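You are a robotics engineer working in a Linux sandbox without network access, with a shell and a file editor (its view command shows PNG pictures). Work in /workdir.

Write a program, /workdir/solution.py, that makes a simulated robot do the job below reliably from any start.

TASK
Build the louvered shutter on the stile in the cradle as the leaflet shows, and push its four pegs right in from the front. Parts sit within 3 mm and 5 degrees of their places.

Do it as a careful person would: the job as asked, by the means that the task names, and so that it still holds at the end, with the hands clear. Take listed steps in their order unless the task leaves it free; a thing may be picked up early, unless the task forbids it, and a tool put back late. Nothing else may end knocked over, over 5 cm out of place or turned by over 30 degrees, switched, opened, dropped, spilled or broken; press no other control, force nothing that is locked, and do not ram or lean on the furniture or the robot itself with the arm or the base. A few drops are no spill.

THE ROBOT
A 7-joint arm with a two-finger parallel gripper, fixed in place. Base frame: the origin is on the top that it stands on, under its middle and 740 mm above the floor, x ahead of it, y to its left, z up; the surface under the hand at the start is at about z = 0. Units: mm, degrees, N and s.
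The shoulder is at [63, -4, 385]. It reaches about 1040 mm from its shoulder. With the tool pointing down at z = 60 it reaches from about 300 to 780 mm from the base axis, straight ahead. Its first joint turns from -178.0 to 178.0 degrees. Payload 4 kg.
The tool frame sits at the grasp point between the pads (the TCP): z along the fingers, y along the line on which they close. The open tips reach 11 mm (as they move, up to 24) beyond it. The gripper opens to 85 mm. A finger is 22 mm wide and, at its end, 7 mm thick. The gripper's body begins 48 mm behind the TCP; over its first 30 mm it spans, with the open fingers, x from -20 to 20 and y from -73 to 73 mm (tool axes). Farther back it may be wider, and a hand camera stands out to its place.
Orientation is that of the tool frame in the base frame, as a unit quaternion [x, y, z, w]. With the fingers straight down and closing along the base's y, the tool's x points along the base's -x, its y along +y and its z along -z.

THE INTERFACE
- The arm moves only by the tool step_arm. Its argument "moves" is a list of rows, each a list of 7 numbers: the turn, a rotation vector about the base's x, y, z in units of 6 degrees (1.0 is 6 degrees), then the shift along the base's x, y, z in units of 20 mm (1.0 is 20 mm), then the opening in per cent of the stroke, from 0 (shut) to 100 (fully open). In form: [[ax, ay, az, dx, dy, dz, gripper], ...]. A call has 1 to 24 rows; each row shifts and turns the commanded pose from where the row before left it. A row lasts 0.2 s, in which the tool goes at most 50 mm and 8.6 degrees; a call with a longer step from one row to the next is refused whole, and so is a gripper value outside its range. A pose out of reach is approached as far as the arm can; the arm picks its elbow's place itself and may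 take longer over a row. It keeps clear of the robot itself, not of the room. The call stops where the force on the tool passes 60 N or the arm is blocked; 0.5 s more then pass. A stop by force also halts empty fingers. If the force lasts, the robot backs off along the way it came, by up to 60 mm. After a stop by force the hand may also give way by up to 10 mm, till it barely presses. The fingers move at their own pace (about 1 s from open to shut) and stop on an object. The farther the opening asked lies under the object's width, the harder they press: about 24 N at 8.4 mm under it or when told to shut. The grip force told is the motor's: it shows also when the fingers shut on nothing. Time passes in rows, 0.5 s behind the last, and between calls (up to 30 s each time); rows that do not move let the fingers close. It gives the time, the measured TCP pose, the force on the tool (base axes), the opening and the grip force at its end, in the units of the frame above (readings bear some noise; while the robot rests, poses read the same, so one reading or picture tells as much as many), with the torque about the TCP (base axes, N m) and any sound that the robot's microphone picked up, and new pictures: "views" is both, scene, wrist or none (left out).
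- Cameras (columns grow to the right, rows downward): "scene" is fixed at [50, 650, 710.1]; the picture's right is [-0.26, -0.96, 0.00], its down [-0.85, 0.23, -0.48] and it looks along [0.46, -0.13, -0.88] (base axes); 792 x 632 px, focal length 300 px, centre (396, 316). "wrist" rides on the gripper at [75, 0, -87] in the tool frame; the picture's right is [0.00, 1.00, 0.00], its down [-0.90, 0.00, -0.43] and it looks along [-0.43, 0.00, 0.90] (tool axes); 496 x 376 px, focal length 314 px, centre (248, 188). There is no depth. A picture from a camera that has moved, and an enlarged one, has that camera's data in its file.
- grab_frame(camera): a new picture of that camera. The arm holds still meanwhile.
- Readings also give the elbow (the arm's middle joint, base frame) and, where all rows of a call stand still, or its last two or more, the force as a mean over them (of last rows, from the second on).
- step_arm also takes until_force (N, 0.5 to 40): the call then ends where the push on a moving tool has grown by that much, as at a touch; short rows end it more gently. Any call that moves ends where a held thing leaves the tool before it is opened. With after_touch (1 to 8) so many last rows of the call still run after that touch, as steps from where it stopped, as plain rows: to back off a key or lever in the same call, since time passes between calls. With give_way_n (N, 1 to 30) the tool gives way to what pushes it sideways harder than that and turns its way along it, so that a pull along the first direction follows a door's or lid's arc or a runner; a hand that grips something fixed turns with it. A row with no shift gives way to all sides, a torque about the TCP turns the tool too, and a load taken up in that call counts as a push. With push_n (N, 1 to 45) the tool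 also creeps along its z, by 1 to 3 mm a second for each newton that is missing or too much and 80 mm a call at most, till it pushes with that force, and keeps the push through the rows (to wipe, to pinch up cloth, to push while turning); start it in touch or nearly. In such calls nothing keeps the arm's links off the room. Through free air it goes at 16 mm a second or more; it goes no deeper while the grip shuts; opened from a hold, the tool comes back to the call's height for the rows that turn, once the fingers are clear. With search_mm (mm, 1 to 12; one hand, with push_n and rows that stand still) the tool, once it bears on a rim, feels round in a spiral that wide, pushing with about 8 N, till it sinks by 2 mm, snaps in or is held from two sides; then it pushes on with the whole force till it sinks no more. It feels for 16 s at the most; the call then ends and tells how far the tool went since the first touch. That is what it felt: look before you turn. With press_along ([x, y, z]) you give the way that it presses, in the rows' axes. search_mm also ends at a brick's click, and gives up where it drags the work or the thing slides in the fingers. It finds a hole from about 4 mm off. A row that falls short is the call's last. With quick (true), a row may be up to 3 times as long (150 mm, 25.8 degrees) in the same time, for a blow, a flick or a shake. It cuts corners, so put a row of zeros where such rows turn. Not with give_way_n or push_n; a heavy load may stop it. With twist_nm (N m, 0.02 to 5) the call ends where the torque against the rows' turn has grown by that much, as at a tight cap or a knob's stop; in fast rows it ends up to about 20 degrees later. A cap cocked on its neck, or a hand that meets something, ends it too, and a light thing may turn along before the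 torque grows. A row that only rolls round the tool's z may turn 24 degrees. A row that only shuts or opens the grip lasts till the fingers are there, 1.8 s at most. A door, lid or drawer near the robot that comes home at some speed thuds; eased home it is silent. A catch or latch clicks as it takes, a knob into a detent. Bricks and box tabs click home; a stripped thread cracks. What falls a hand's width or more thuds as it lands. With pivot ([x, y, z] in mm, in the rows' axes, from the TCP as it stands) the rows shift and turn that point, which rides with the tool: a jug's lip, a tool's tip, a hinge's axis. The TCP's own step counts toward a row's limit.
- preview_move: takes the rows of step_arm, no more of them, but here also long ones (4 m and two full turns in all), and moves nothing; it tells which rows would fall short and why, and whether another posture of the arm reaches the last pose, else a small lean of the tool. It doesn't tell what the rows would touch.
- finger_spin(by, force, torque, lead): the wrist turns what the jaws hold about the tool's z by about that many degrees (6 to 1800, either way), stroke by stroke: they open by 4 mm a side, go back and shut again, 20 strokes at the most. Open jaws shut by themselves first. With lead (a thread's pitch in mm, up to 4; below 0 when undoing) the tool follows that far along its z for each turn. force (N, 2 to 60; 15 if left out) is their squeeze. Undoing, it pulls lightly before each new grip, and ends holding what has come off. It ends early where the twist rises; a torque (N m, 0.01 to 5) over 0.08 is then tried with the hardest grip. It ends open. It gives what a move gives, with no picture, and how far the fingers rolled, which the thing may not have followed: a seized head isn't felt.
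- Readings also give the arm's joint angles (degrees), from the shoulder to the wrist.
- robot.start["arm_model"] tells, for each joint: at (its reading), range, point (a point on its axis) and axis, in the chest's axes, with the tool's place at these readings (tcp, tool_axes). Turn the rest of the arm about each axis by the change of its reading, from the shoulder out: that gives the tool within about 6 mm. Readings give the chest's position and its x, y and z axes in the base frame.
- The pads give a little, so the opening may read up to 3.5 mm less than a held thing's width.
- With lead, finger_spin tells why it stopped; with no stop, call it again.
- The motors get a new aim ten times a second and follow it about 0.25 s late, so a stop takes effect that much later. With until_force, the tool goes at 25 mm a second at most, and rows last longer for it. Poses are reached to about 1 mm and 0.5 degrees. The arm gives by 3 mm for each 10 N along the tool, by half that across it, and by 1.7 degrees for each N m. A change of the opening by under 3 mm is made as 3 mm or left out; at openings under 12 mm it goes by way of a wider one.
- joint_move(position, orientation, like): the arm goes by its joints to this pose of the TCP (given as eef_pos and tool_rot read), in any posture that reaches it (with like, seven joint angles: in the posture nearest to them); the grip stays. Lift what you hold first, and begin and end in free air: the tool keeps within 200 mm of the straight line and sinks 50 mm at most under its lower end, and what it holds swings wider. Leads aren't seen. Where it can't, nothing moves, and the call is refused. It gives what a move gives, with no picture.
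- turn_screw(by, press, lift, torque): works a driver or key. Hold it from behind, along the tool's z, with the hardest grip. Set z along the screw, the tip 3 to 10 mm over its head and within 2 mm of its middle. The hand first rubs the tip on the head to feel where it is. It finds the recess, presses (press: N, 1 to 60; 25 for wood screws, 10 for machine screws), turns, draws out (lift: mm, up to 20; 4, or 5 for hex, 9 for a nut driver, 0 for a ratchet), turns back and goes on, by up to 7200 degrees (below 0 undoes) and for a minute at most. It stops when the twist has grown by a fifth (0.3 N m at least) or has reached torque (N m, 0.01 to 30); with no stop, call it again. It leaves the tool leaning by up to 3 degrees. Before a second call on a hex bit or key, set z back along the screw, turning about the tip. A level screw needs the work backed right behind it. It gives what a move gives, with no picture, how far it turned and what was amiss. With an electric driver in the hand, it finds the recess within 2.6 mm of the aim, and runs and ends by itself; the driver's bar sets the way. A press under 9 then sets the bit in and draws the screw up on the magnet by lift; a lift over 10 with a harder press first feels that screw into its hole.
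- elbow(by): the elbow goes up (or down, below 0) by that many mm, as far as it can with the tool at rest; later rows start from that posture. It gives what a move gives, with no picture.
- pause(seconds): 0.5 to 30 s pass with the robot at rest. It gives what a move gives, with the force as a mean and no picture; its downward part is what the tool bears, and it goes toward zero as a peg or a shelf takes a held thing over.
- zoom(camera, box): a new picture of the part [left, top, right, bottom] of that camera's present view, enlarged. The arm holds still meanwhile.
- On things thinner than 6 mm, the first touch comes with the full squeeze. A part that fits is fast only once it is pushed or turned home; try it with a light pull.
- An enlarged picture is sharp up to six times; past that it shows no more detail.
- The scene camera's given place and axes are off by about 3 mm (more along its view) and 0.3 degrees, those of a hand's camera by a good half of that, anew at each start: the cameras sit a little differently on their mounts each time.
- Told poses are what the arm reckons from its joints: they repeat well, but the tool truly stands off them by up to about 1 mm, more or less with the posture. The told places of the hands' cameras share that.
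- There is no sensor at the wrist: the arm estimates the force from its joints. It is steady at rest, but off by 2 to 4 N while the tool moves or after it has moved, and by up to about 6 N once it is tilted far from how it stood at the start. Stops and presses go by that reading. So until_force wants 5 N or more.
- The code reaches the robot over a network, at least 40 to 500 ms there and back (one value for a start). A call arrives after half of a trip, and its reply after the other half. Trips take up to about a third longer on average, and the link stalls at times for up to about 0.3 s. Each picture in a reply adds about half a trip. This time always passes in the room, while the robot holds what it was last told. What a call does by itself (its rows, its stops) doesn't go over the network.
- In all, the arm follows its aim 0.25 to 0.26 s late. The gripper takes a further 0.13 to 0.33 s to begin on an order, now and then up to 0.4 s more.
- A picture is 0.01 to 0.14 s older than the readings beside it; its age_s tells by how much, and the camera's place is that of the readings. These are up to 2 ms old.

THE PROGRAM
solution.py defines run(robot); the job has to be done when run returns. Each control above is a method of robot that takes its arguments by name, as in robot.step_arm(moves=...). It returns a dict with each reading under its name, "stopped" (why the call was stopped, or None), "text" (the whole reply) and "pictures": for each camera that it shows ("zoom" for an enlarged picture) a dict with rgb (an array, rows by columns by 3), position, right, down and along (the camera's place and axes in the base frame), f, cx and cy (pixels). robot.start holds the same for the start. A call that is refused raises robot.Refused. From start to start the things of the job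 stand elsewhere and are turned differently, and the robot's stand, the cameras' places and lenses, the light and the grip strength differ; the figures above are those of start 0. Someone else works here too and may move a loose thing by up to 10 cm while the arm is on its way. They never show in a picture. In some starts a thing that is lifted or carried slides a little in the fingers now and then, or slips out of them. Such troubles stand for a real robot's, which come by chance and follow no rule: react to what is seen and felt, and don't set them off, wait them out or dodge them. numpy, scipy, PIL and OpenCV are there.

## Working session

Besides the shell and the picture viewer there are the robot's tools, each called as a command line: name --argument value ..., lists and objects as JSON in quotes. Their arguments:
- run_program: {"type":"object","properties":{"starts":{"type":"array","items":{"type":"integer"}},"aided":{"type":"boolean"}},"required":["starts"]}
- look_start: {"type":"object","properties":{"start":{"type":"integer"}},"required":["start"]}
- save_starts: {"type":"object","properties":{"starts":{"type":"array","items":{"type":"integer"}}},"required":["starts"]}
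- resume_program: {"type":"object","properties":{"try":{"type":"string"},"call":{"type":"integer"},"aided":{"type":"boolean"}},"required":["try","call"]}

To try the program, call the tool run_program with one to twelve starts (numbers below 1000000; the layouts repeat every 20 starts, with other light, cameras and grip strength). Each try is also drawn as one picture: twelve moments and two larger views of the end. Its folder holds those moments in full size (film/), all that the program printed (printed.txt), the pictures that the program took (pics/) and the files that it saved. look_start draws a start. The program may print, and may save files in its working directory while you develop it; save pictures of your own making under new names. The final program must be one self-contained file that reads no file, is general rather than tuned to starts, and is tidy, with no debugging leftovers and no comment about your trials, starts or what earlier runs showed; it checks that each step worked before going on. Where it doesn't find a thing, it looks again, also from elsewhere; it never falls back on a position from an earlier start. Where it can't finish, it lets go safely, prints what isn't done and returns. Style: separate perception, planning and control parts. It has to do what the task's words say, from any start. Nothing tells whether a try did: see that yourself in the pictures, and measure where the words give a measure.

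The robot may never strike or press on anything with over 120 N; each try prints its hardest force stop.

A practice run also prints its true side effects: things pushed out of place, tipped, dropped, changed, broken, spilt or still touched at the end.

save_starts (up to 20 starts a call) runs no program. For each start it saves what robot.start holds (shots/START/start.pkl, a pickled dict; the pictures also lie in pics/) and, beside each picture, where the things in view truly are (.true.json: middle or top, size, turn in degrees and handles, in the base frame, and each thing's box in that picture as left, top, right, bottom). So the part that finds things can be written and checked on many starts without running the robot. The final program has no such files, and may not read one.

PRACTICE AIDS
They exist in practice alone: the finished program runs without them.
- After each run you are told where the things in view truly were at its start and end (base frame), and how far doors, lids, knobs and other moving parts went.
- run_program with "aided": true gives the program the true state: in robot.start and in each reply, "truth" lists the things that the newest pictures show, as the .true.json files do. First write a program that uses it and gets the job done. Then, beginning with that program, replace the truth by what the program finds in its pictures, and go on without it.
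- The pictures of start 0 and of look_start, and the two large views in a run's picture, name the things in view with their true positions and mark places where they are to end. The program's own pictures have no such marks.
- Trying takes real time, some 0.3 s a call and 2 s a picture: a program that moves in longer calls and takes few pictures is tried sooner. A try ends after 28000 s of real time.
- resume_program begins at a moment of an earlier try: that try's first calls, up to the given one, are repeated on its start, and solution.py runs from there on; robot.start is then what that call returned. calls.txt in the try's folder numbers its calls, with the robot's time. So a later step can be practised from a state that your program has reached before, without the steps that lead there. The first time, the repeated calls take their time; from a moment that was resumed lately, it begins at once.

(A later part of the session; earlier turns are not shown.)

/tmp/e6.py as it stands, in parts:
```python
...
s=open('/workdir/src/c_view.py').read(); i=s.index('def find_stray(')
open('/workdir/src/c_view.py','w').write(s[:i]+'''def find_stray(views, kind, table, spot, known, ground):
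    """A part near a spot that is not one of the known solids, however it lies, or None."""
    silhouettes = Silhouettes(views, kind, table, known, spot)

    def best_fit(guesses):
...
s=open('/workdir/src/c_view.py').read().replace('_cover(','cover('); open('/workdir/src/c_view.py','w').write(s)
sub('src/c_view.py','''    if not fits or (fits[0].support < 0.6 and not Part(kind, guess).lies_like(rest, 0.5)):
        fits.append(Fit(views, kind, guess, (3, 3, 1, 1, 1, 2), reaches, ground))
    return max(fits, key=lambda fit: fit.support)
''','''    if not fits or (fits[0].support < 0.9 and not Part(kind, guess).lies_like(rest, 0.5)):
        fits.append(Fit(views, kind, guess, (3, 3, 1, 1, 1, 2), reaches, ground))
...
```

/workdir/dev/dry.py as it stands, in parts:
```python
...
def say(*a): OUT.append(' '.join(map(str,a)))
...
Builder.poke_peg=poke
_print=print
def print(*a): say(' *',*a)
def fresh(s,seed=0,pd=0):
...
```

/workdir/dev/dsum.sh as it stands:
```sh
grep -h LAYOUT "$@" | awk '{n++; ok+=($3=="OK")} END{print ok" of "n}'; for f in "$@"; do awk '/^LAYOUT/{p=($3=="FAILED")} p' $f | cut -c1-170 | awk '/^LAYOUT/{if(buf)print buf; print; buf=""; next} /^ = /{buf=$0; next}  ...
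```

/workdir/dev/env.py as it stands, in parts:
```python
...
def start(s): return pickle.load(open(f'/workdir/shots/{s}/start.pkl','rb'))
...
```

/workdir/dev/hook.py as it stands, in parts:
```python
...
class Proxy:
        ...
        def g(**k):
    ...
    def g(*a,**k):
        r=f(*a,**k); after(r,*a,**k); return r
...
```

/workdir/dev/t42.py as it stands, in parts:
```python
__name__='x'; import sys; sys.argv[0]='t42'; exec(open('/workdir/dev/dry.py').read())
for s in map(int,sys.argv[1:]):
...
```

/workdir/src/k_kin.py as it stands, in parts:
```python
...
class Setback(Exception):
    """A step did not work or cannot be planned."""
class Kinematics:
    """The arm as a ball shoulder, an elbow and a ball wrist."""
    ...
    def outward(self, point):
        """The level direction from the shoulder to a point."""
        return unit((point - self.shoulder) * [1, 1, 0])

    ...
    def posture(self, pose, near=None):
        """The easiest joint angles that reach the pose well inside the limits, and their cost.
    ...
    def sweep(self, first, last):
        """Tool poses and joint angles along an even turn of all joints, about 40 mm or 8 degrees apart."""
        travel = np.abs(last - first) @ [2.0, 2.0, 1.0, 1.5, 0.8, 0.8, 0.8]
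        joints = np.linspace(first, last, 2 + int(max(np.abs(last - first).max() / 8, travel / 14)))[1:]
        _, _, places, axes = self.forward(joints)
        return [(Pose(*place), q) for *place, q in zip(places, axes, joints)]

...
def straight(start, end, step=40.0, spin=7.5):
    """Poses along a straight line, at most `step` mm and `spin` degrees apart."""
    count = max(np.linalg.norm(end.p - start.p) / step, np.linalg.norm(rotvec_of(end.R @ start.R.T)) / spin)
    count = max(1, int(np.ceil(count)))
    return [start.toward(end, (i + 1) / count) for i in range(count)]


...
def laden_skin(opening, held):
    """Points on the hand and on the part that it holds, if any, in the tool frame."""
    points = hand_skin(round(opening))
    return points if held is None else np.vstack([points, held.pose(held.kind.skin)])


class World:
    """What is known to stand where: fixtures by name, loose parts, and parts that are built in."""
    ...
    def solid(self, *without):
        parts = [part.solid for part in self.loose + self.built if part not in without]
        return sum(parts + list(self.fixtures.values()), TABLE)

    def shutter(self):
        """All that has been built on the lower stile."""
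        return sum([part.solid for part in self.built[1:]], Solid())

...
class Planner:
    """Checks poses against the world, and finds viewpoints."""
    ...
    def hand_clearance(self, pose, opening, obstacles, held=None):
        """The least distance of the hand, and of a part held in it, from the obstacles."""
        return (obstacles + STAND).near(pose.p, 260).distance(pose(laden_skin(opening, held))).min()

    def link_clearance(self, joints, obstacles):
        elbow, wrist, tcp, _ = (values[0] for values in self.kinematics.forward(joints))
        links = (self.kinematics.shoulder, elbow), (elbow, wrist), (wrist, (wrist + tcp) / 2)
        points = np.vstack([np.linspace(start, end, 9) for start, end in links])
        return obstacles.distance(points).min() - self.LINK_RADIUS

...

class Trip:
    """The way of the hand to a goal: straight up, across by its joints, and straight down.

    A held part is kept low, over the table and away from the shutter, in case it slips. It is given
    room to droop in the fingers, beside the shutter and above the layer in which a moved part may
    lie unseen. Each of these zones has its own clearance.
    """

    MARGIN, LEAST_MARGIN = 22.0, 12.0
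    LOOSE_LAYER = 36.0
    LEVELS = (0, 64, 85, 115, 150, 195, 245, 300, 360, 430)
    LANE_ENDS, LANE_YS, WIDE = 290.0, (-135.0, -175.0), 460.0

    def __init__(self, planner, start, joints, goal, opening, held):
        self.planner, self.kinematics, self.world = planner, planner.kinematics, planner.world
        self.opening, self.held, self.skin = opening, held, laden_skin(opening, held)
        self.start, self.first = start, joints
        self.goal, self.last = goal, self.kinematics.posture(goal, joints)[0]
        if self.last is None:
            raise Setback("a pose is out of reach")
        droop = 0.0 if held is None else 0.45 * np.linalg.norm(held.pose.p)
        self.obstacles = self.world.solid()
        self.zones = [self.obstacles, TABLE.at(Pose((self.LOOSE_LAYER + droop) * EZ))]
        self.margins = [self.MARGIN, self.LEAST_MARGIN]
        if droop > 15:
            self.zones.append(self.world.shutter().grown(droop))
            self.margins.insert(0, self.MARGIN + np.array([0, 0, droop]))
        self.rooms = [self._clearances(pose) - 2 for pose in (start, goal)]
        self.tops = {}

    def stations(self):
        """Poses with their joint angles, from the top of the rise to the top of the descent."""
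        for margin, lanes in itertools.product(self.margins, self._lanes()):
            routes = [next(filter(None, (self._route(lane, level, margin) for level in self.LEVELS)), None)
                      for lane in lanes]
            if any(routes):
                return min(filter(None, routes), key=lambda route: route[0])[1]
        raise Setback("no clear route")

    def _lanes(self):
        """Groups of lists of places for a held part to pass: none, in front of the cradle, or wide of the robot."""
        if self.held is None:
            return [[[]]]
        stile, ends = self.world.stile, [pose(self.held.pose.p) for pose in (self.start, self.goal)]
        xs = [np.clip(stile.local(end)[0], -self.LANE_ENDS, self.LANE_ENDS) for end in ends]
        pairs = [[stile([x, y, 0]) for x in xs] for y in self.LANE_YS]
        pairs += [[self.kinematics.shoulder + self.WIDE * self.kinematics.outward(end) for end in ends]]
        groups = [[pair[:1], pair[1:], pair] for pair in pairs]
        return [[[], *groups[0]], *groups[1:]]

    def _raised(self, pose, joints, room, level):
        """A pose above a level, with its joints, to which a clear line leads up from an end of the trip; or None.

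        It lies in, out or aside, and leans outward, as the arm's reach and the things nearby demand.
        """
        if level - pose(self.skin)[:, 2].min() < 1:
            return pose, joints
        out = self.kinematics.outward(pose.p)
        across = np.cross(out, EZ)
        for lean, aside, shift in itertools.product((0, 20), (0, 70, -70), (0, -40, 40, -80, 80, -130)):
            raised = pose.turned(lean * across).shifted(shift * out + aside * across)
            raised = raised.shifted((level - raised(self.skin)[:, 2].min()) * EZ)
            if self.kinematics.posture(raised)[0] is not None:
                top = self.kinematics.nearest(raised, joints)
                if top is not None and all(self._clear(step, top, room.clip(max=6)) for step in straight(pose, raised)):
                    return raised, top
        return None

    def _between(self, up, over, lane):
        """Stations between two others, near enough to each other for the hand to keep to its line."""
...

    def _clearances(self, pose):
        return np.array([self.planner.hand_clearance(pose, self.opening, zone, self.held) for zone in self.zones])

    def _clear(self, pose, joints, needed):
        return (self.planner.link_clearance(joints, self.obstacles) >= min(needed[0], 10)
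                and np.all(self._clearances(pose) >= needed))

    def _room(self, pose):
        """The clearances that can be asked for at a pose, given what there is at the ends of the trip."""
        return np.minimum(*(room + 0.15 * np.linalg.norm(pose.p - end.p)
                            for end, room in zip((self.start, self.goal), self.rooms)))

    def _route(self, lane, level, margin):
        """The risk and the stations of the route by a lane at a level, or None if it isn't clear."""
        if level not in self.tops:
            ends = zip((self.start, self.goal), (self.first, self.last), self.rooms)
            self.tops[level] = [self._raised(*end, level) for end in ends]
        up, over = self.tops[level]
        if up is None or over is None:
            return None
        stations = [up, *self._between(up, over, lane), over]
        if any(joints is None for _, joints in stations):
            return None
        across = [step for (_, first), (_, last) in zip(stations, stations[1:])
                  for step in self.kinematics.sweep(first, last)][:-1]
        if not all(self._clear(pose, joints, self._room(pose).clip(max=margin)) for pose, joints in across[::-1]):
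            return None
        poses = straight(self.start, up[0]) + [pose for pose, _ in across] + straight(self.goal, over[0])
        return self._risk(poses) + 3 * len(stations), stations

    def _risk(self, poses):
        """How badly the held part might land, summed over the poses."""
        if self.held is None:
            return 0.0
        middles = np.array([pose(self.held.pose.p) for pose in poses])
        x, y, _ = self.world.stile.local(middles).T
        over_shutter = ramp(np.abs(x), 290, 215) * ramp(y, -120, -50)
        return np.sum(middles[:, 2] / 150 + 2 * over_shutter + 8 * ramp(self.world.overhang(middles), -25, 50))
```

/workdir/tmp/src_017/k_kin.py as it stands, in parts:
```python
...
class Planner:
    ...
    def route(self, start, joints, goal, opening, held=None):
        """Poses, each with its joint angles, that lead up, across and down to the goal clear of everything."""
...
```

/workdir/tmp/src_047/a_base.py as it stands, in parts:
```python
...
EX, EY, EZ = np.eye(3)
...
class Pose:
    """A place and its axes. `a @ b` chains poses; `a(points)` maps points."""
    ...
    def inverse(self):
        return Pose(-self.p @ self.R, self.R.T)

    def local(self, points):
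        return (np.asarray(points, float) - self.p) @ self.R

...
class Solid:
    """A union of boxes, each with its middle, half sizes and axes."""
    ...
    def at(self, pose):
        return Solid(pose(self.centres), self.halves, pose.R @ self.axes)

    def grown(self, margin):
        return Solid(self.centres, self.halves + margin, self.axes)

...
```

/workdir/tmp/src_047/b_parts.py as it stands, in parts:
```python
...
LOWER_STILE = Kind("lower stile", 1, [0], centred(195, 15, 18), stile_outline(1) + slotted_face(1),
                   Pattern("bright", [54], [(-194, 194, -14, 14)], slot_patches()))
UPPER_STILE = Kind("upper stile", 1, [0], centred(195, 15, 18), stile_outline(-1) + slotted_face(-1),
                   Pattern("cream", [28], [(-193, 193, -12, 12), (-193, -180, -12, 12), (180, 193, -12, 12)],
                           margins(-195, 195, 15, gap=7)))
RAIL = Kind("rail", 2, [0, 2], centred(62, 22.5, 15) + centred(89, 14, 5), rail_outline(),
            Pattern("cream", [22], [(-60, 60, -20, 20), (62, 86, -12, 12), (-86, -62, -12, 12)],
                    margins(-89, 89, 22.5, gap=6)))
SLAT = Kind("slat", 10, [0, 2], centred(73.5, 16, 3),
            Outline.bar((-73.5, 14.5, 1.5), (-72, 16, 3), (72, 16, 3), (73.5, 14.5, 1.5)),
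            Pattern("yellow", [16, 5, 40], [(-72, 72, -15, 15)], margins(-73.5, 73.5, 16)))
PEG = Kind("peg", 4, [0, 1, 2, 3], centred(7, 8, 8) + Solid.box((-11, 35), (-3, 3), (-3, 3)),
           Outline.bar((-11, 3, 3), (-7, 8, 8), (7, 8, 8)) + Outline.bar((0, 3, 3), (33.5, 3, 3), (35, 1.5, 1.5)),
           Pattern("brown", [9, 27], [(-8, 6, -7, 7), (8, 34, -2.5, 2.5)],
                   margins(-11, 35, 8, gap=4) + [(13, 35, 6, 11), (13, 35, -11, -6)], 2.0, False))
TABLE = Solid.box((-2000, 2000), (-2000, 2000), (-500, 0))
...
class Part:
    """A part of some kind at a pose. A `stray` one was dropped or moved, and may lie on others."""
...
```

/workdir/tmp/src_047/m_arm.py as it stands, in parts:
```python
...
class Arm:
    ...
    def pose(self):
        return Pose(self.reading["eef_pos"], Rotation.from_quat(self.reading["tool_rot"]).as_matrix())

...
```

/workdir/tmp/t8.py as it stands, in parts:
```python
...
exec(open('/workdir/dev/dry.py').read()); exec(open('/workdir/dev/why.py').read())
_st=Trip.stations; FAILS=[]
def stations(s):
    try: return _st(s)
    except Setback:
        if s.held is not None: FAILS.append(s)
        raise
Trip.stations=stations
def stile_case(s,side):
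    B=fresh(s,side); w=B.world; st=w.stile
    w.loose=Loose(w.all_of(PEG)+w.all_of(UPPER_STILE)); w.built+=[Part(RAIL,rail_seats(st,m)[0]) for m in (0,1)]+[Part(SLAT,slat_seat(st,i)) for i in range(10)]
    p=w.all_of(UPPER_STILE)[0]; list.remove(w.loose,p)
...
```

```bash
cd /workdir; cat > dev/trip.py <<'E'
import sys,pickle,glob
exec(''.join(open(f).read() for f in sorted(glob.glob('/workdir/src/*.py'))))
KINDS={k.name:k for k in (UPPER_STILE,RAIL,SLAT,PEG,LOWER_STILE)}
def load(path):
    d=pickle.load(open(path,'rb')); w=World(); parts=lambda L:[Part(KINDS[n],Pose(*p)) for n,p in L]
    w.fixtures={k:Solid(*v) for k,v in d['fix'].items()}; w.loose=parts(d['loose']); w.built=parts(d['built']); w.stile=Pose(*d['stile']); w.table_outline=d['outline']
    return d,w,Planner(Kinematics(d['start']),w)
if __name__=='__main__':
    np.set_printoptions(suppress=True,precision=1,linewidth=160)
    d,w,pl=load(sys.argv[1]); s,q,g,o=d['trip']; held=Part(KINDS[sys.argv[2]],Pose(*d['grip'][1]).inverse())
    print('start',s[0],'goal',g[0],'held',held.pose.p,'x',Pose(*s).x,Pose(*g).x)
    t=Trip(pl,Pose(*s),q,Pose(*g),o,held); print('rooms',t.rooms)
    for margin,lanes in itertools.product(t.margins,t._lanes()):
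        for lane in lanes:
            for level in t.LEVELS:
                r=t._route(lane,level,margin)
                if r: print(margin,np.round(lane).tolist(),level,round(r[0],1),[p(held.pose.p).round().tolist() for p,_ in r[1]]); break
E
OMP_NUM_THREADS=1 python3 dev/trip.py runs/048_start73/ck_fail259.pkl slat
```

```text
start [525.7 203.3  84.6] goal [ 413.1 -261.5   96.2] held [-63.    0.   21.8] x [ 1. -0.  0.] [-0. -1.  0.]
rooms [array([37.3, -8.2, 44. ]), array([ 33.3,   3.3, 998. ])]
[22. 22. 52.] [] 300 60.9 [[463.0, 205.0, 303.0], [438.0, 3.0, 303.0], [414.0, -199.0, 303.0]]
[22. 22. 52.] [[450.0, 205.0, 36.0]] 300 67.9 [[463.0, 205.0, 303.0], [450.0, 205.0, 303.0], [432.0, 3.0, 303.0], [414.0, -199.0, 303.0]]
[22. 22. 52.] [[450.0, -31.0, 36.0]] 300 60.8 [[463.0, 205.0, 303.0], [450.0, -31.0, 303.0], [414.0, -199.0, 303.0]]
[22. 22. 52.] [[450.0, 205.0, 36.0], [450.0, -31.0, 36.0]] 300 63.8 [[463.0, 205.0, 303.0], [450.0, 205.0, 303.0], [450.0, -31.0, 303.0], [414.0, -199.0, 303.0]]
[22. 22. 52.] [[490.0, 205.0, 36.0]] 300 69.9 [[463.0, 205.0, 303.0], [490.0, 205.0, 303.0], [452.0, 3.0, 303.0], [414.0, -199.0, 303.0]]
[22. 22. 52.] [[490.0, -31.0, 36.0]] 300 60.8 [[463.0, 205.0, 303.0], [490.0, -31.0, 303.0], [414.0, -199.0, 303.0]]
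[22. 22. 52.] [[490.0, 205.0, 36.0], [490.0, -31.0, 36.0]] 115 28.6 [[463.0, 205.0, 118.0], [490.0, 205.0, 118.0], [490.0, -31.0, 118.0], [414.0, -199.0, 118.0]]
[22. 22. 52.] [[470.0, 208.0, 385.0]] 300 65.9 [[463.0, 205.0, 303.0], [470.0, 208.0, 303.0], [442.0, 5.0, 303.0], [414.0, -199.0, 303.0]]
[22. 22. 52.] [[461.0, -225.0, 385.0]] 300 87.5 [[463.0, 205.0, 303.0], [462.0, -10.0, 303.0], [461.0, -225.0, 303.0], [414.0, -199.0, 303.0]]
[22. 22. 52.] [[470.0, 208.0, 385.0], [461.0, -225.0, 385.0]] 300 92.8 [[463.0, 205.0, 303.0], [470.0, 208.0, 303.0], [466.0, -8.0, 303.0], [461.0, -225.0, 303.0], [414.0, -199.0, 303.0]]
22.0 [] 245 48.8 [[463.0, 205.0, 248.0], [438.0, 3.0, 248.0], [414.0, -199.0, 248.0]]
22.0 [[450.0, 205.0, 36.0]] 245 55.2 [[463.0, 205.0, 248.0], [450.0, 205.0, 248.0], [432.0, 3.0, 248.0], [414.0, -199.0, 248.0]]
22.0 [[450.0, -31.0, 36.0]] 115 24.0 [[463.0, 205.0, 118.0], [450.0, -31.0, 118.0], [414.0, -199.0, 118.0]]
22.0 [[450.0, 205.0, 36.0], [450.0, -31.0, 36.0]] 115 27.8 [[463.0, 205.0, 118.0], [450.0, 205.0, 118.0], [450.0, -31.0, 118.0], [414.0, -199.0, 118.0]]
22.0 [[490.0, 205.0, 36.0]] 115 29.3 [[463.0, 205.0, 118.0], [490.0, 205.0, 118.0], [452.0, 3.0, 118.0], [414.0, -199.0, 118.0]]
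22.0 [[490.0, -31.0, 36.0]] 115 24.8 [[463.0, 205.0, 118.0], [490.0, -31.0, 118.0], [414.0, -199.0, 118.0]]
22.0 [[490.0, 205.0, 36.0], [490.0, -31.0, 36.0]] 115 28.6 [[463.0, 205.0, 118.0], [490.0, 205.0, 118.0], [490.0, -31.0, 118.0], [414.0, -199.0, 118.0]]
22.0 [[470.0, 208.0, 385.0]] 245 53.5 [[463.0, 205.0, 248.0], [470.0, 208.0, 248.0], [442.0, 5.0, 248.0], [414.0, -199.0, 248.0]]
22.0 [[461.0, -225.0, 385.0]] 115 46.5 [[463.0, 205.0, 118.0], [462.0, -10.0, 118.0], [461.0, -225.0, 118.0], [414.0, -199.0, 118.0]]
22.0 [[470.0, 208.0, 385.0], [461.0, -225.0, 385.0]] 115 50.6 [[463.0, 205.0, 118.0], [470.0, 208.0, 118.0], [466.0, -8.0, 118.0], [461.0, -225.0, 118.0], [414.0, -199.0, 118.0]]
12.0 [] 85 19.3 [[463.0, 205.0, 88.0], [438.0, 3.0, 88.0], [414.0, -199.0, 88.0]]
12.0 [[450.0, 205.0, 36.0]] 245 55.2 [[463.0, 205.0, 248.0], [450.0, 205.0, 248.0], [432.0, 3.0, 248.0], [414.0, -199.0, 248.0]]
12.0 [[450.0, -31.0, 36.0]] 85 18.8 [[463.0, 205.0, 88.0], [450.0, -31.0, 88.0], [414.0, -199.0, 88.0]]
12.0 [[450.0, 205.0, 36.0], [450.0, -31.0, 36.0]] 85 22.3 [[463.0, 205.0, 88.0], [450.0, 205.0, 88.0], [450.0, -31.0, 88.0], [414.0, -199.0, 88.0]]
12.0 [[490.0, 205.0, 36.0]] 85 23.5 [[463.0, 205.0, 88.0], [490.0, 205.0, 88.0], [452.0, 3.0, 88.0], [414.0, -199.0, 88.0]]
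12.0 [[490.0, -31.0, 36.0]] 85 18.8 [[463.0, 205.0, 88.0], [490.0, -31.0, 88.0], [414.0, -199.0, 88.0]]
12.0 [[490.0, 205.0, 36.0], [490.0, -31.0, 36.0]] 85 22.9 [[463.0, 205.0, 88.0], [490.0, 205.0, 88.0], [490.0, -31.0, 88.0], [414.0, -199.0, 88.0]]
12.0 [[470.0, 208.0, 385.0]] 85 22.9 [[463.0, 205.0, 88.0], [470.0, 208.0, 88.0], [442.0, 5.0, 88.0], [414.0, -199.0, 88.0]]
12.0 [[461.0, -225.0, 385.0]] 85 40.3 [[463.0, 205.0, 88.0], [462.0, -10.0, 88.0], [461.0, -225.0, 88.0], [414.0, -199.0, 88.0]]
12.0 [[470.0, 208.0, 385.0], [461.0, -225.0, 385.0]] 85 44.1 [[463.0, 205.0, 88.0], [470.0, 208.0, 88.0], [466.0, -8.0, 88.0], [461.0, -225.0, 88.0], [414.0, -199.0, 88.0]]
```

```bash
cd /workdir; cp -r src tmp/src_048; cat > tmp/e.py <<'E'
s=open('/workdir/src/k_kin.py').read()
i=s.index('class Trip:')
old=s[i:]
a=old.index('    def _raised('); b=old.index('    def _clearances(')
new='''class Trip:
    """The way of the hand to a goal: straight up, across by its joints, and straight down.

    A held part is kept low, over the table and away from the shutter, in case it slips. It is given
    room to droop in the fingers, beside the shutter and above the layer in which a moved part may
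    lie unseen. Each of these zones has its own clearance, and a tight margin adds to a route's risk.
    """

    LOOSE_LAYER = 36.0
    LEVELS = (0, 64, 85, 115, 150, 195, 245, 300, 360, 430)
    LANE_ENDS, LANE_YS, WIDE = 290.0, (-135.0, -175.0), 460.0

    def __init__(self, planner, start, joints, goal, opening, held):
        self.planner, self.kinematics, self.world = planner, planner.kinematics, planner.world
        self.opening, self.held, self.skin = opening, held, laden_skin(opening, held)
        self.start, self.first = start, joints
        self.goal, self.last = goal, self.kinematics.posture(goal, joints)[0]
        if self.last is None:
            raise Setback("a pose is out of reach")
        droop = 0.0 if held is None else 0.45 * np.linalg.norm(held.pose.p)
        self.obstacles = self.world.solid()
        self.zones = [self.obstacles, TABLE.at(Pose((self.LOOSE_LAYER + droop) * EZ))]
        self.margins = [(22.0, 0.0), (12.0, 15.0)]
        if droop > 15:
            self.zones.append(self.world.shutter().grown(droop))
            self.margins = [(np.array([22.0, 22.0, 22.0 + droop]), 0.0), (22.0, 6.0), (12.0, 18.0)]
        self.rooms = [self._clearances(pose) - 2 for pose in (start, goal)]

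    def stations(self):
        """Poses with their joint angles along the safest route, from the top of the rise to that of the descent."""
        least, best = np.inf, None
        for level in self.LEVELS:
            ends = zip((self.start, self.goal), (self.first, self.last), self.rooms)
            tops = [self._raised(*end, level) for end in ends]
            routes = [self._route(*tops, lane) for lane in self._lanes()] if all(tops) else []
            routes = sorted(filter(None, routes), key=lambda route: route[0])
            if routes and routes[0][0] >= least:
                break
            for risk, stations, steps in routes:
                risk += self._tightness(steps, least - risk)
                if risk < least:
                    least, best = risk, stations
        if best is None:
            raise Setback("no clear route")
        return best

    def _lanes(self):
        """Lists of places for a held part to pass: none, in front of the cradle, or wide of the robot."""
        if self.held is None:
            return [[]]
        stile, ends = self.world.stile, [pose(self.held.pose.p) for pose in (self.start, self.goal)]
        xs = [np.clip(stile.local(end)[0], -self.LANE_ENDS, self.LANE_ENDS) for end in ends]
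        pairs = [[stile([x, y, 0]) for x in xs] for y in self.LANE_YS]
        pairs += [[self.kinematics.shoulder + self.WIDE * self.kinematics.outward(end) for end in ends]]
        return [[]] + [lane for pair in pairs for lane in (pair[:1], pair[1:], pair)]

'''+old[a:b]+'''    def _clearances(self, pose):
        return np.array([self.planner.hand_clearance(pose, self.opening, zone, self.held) for zone in self.zones])

    def _room(self, pose):
        """The clearances that can be asked for at a pose, given what there is at the ends of the trip."""
        return np.minimum(*(room + 0.15 * np.linalg.norm(pose.p - end.p)
                            for end, room in zip((self.start, self.goal), self.rooms)))

    def _clear(self, pose, joints, needed):
        return (self.planner.link_clearance(joints, self.obstacles) >= min(needed[0], 10)
                and np.all(self._clearances(pose) >= needed))

    def _tightness(self, steps, limit):
        """The risk that goes with the widest margin kept at all steps; infinite if none is, or if over the limit."""
        margins = [(margin, risk) for margin, risk in self.margins if risk < limit]
        for pose, joints in steps[::-1]:
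            while margins and not self._clear(pose, joints, self._room(pose).clip(max=margins[0][0])):
                margins.pop(0)
        return margins[0][1] if margins else np.inf

    def _route(self, up, over, lane):
        """The risk, the stations and the steps of the route by a lane, or None if it is out of reach."""
        stations = [up, *self._between(up, over, lane), over]
        if any(joints is None for _, joints in stations):
            return None
        steps = [step for (_, first), (_, last) in zip(stations, stations[1:])
                 for step in self.kinematics.sweep(first, last)][:-1]
        poses = straight(self.start, up[0]) + [pose for pose, _ in steps] + straight(self.goal, over[0])
        return self._risk(poses) + 3 * len(stations), stations, steps

'''+old[old.index('    def _risk('):]
open('/workdir/src/k_kin.py','w').write(s[:i]+new)
E
python3 tmp/e.py; cat > dev/trip.py <<'E'
import sys,pickle,glob,time
exec(''.join(open(f).read() for f in sorted(glob.glob('/workdir/src/*.py'))))
KINDS={k.name:k for k in (UPPER_STILE,RAIL,SLAT,PEG,LOWER_STILE)}
def load(path):
    d=pickle.load(open(path,'rb')); w=World(); parts=lambda L:[Part(KINDS[n],Pose(*p)) for n,p in L]
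    w.fixtures={k:Solid(*v) for k,v in d['fix'].items()}; w.loose=parts(d['loose']); w.built=parts(d['built']); w.stile=Pose(*d['stile']); w.table_outline=d['outline']
    return d,w,Planner(Kinematics(d['start']),w)
if __name__=='__main__':
    np.set_printoptions(suppress=True,precision=1,linewidth=160)
    d,w,pl=load(sys.argv[1]); s,q,g,o=d['trip']; held=Part(KINDS[sys.argv[2]],Pose(*d['grip'][1]).inverse())
    t0=time.time(); t=Trip(pl,Pose(*s),q,Pose(*g),o,held); print([p(held.pose.p).round().tolist() for p,_ in t.stations()],time.time()-t0)
E
OMP_NUM_THREADS=1 python3 dev/trip.py runs/048_start73/ck_fail259.pkl slat; sed -n 120,140p dev/dry.py; head -12 dev/feas.py
```

```text
[[463.0, 205.0, 118.0], [490.0, 205.0, 118.0], [490.0, -31.0, 118.0], [414.0, -199.0, 118.0]] 0.3660311698913574
    fresh(s,seed,pd); t=time.time(); ok=True
    for name,step in B.steps()[1:]:
        n=len(OUT)
        try: ok=B.attempt(name,step)
        except Exception: say(traceback.format_exc()); ok=False
        if len(OUT)>n: OUT.insert(n,' = '+name)
        if not ok: break
    return ok,name,time.time()-t
if sys.argv[0].endswith('dry.py'):
  for s in map(int,sys.argv[3:]):
    ok,name,t=job(s,int(sys.argv[2]),float(sys.argv[1])); _print('LAYOUT',s,'OK' if ok else 'FAILED '+name,'%.0fs'%t,R.n,flush=True)
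    last=None
    for l in OUT:
        if l!=last: _print(l)
        last=l
exec(open('/workdir/dev/env.py').read())
def setup(s):
    st,lf,P=layout(s); w=World(); w.stile=st; w.loose=P; w.built=[Part(LOWER_STILE,st)]
    w.fixtures['cradle']=CRADLE.at(st); w.fixtures['leaflet']=LEAFLET.at(lf); w.mark_table()
    pl=Planner(Kinematics(start(s)),w); return w,pl,Handling(pl)
def gd(g): return 'p%s z%s'%(np.round(g.pose.p).astype(int),np.round(g.pose.z,1))
def do(w,h,kind,grips,seats,lead,label):
    t0=time.time()
    G=h.usable(grips,seats,lead) if lead is not None else grips
    if not G: print('  ',label,'NO USABLE GRIP'); return
    P=h.picks(w.all_of(kind),G) if kind is not SLAT else []
    msg=''
```

```bash
cd /workdir; python3 - <<'E'
s=open('/workdir/dev/dry.py').read()
if 'high trip' not in s:
    s=s.replace("_print=print\n","""_st=Trip.stations
def st(s):
    r=_st(s)
    if s.held is not None:
        h=[p(s.held.pose.p)[2] for p in (s.start,s.goal)]; top=max(p(s.held.pose.p)[2] for p,_ in r)
        if top>max(h)+50 and top>130: say('  ^ high trip',s.held.kind.name,np.round(h),round(top),'from',s.world.stile.local(s.start(s.held.pose.p))[:2].round(),'to',s.world.stile.local(s.goal(s.held.pose.p))[:2].round())
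    return r
Trip.stations=st
_print=print
""",1)
    open('/workdir/dev/dry.py','w').write(s)
E
(OMP_NUM_THREADS=1 python3 dev/dry.py 0 1 0 1 2 3 4 10 11 12 13 14 > tmp/dry_a.txt 2>&1) &  (OMP_NUM_THREADS=1 python3 dev/dry.py 0 2 5 6 7 8 9 15 16 17 18 19 > tmp/dry_b.txt 2>&1); wait; bash dev/dsum.sh tmp/dry_a.txt tmp/dry_b.txt; grep -h "LAYOUT\|high" tmp/dry_[ab].txt
```

```text
20 of 20


LAYOUT 0 OK 38s 472
LAYOUT 1 OK 36s 443
  ^ high trip rail [ 71. 163.] 239 from [ 347. -160.] to [172. -90.]
LAYOUT 2 OK 33s 437
  ^ high trip rail [ 71. 163.] 239 from [ 318. -160.] to [172. -75.]
  ^ high trip peg [67. 37.] 253 from [266.  35.] to [-172.  -74.]
LAYOUT 3 OK 41s 471
  ^ high trip rail [ 71. 163.] 284 from [350. -97.] to [172. -90.]
  ^ high trip slat [63. 74.] 312 from [-239.  -84.] to [-432. -141.]
  ^ high trip peg [67. 37.] 253 from [280.  -8.] to [-172.  -74.]
LAYOUT 4 OK 44s 496
LAYOUT 10 OK 40s 466
LAYOUT 11 OK 38s 493
LAYOUT 12 OK 48s 535
  ^ high trip upper stile [ 67. 238.] 291 from [-465.    1.] to [-199.  -50.]
  ^ high trip peg [67. 37.] 209 from [158.  95.] to [-172.  -74.]
  ^ high trip peg [67. 37.] 253 from [167. 142.] to [172. -74.]
  ^ high trip peg [ 67. 195.] 253 from [226. 130.] to [-172.  -74.]
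  ^ high trip peg [67. 63.] 203 from [263. -49.] to [196. 136.]
  ^ high trip peg [ 67. 195.] 253 from [196. 136.] to [172. -74.]
LAYOUT 13 OK 46s 504
  ^ high trip peg [67. 37.] 253 from [191.  90.] to [-172.  -74.]
  ^ high trip peg [ 67. 195.] 253 from [332.  39.] to [-172.  -74.]
LAYOUT 14 OK 48s 483
  ^ high trip peg [67. 37.] 208 from [248.  89.] to [-172.  -74.]
LAYOUT 5 OK 42s 488
  ^ high trip peg [67. 63.] 158 from [238. 101.] to [294.  -3.]
LAYOUT 6 OK 38s 479
  ^ high trip rail [ 71. 163.] 239 from [ 345. -155.] to [172. -90.]
LAYOUT 7 OK 42s 468
  ^ high trip rail [ 71. 163.] 239 from [ 439. -137.] to [172. -90.]
  ^ high trip slat [69. 74.] 158 from [ 177. -143.] to [-476. -116.]
LAYOUT 8 OK 39s 477
LAYOUT 9 OK 42s 468
  ^ high trip rail [ 71. 163.] 239 from [ 336. -122.] to [172. -90.]
  ^ high trip slat [69. 74.] 203 from [   5. -145.] to [-432. -123.]
  ^ high trip peg [ 67. 195.] 253 from [332.  39.] to [-172.  -74.]
  ^ high trip peg [67. 63.] 253 from [146.  89.] to [276.  59.]
LAYOUT 15 OK 38s 459
  ^ high trip rail [ 71. 163.] 240 from [ 452. -144.] to [172. -90.]
LAYOUT 16 OK 39s 510
  ^ high trip rail [ 71. 163.] 239 from [ 348. -116.] to [172. -30.]
LAYOUT 17 OK 37s 460
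  ^ high trip rail [ 71. 163.] 239 from [ 476. -139.] to [172. -90.]
LAYOUT 18 OK 39s 458
  ^ high trip rail [ 71. 163.] 239 from [ 318. -168.] to [172. -90.]
  ^ high trip peg [67. 37.] 253 from [278.  27.] to [-172.  -74.]
LAYOUT 19 OK 42s 478
```

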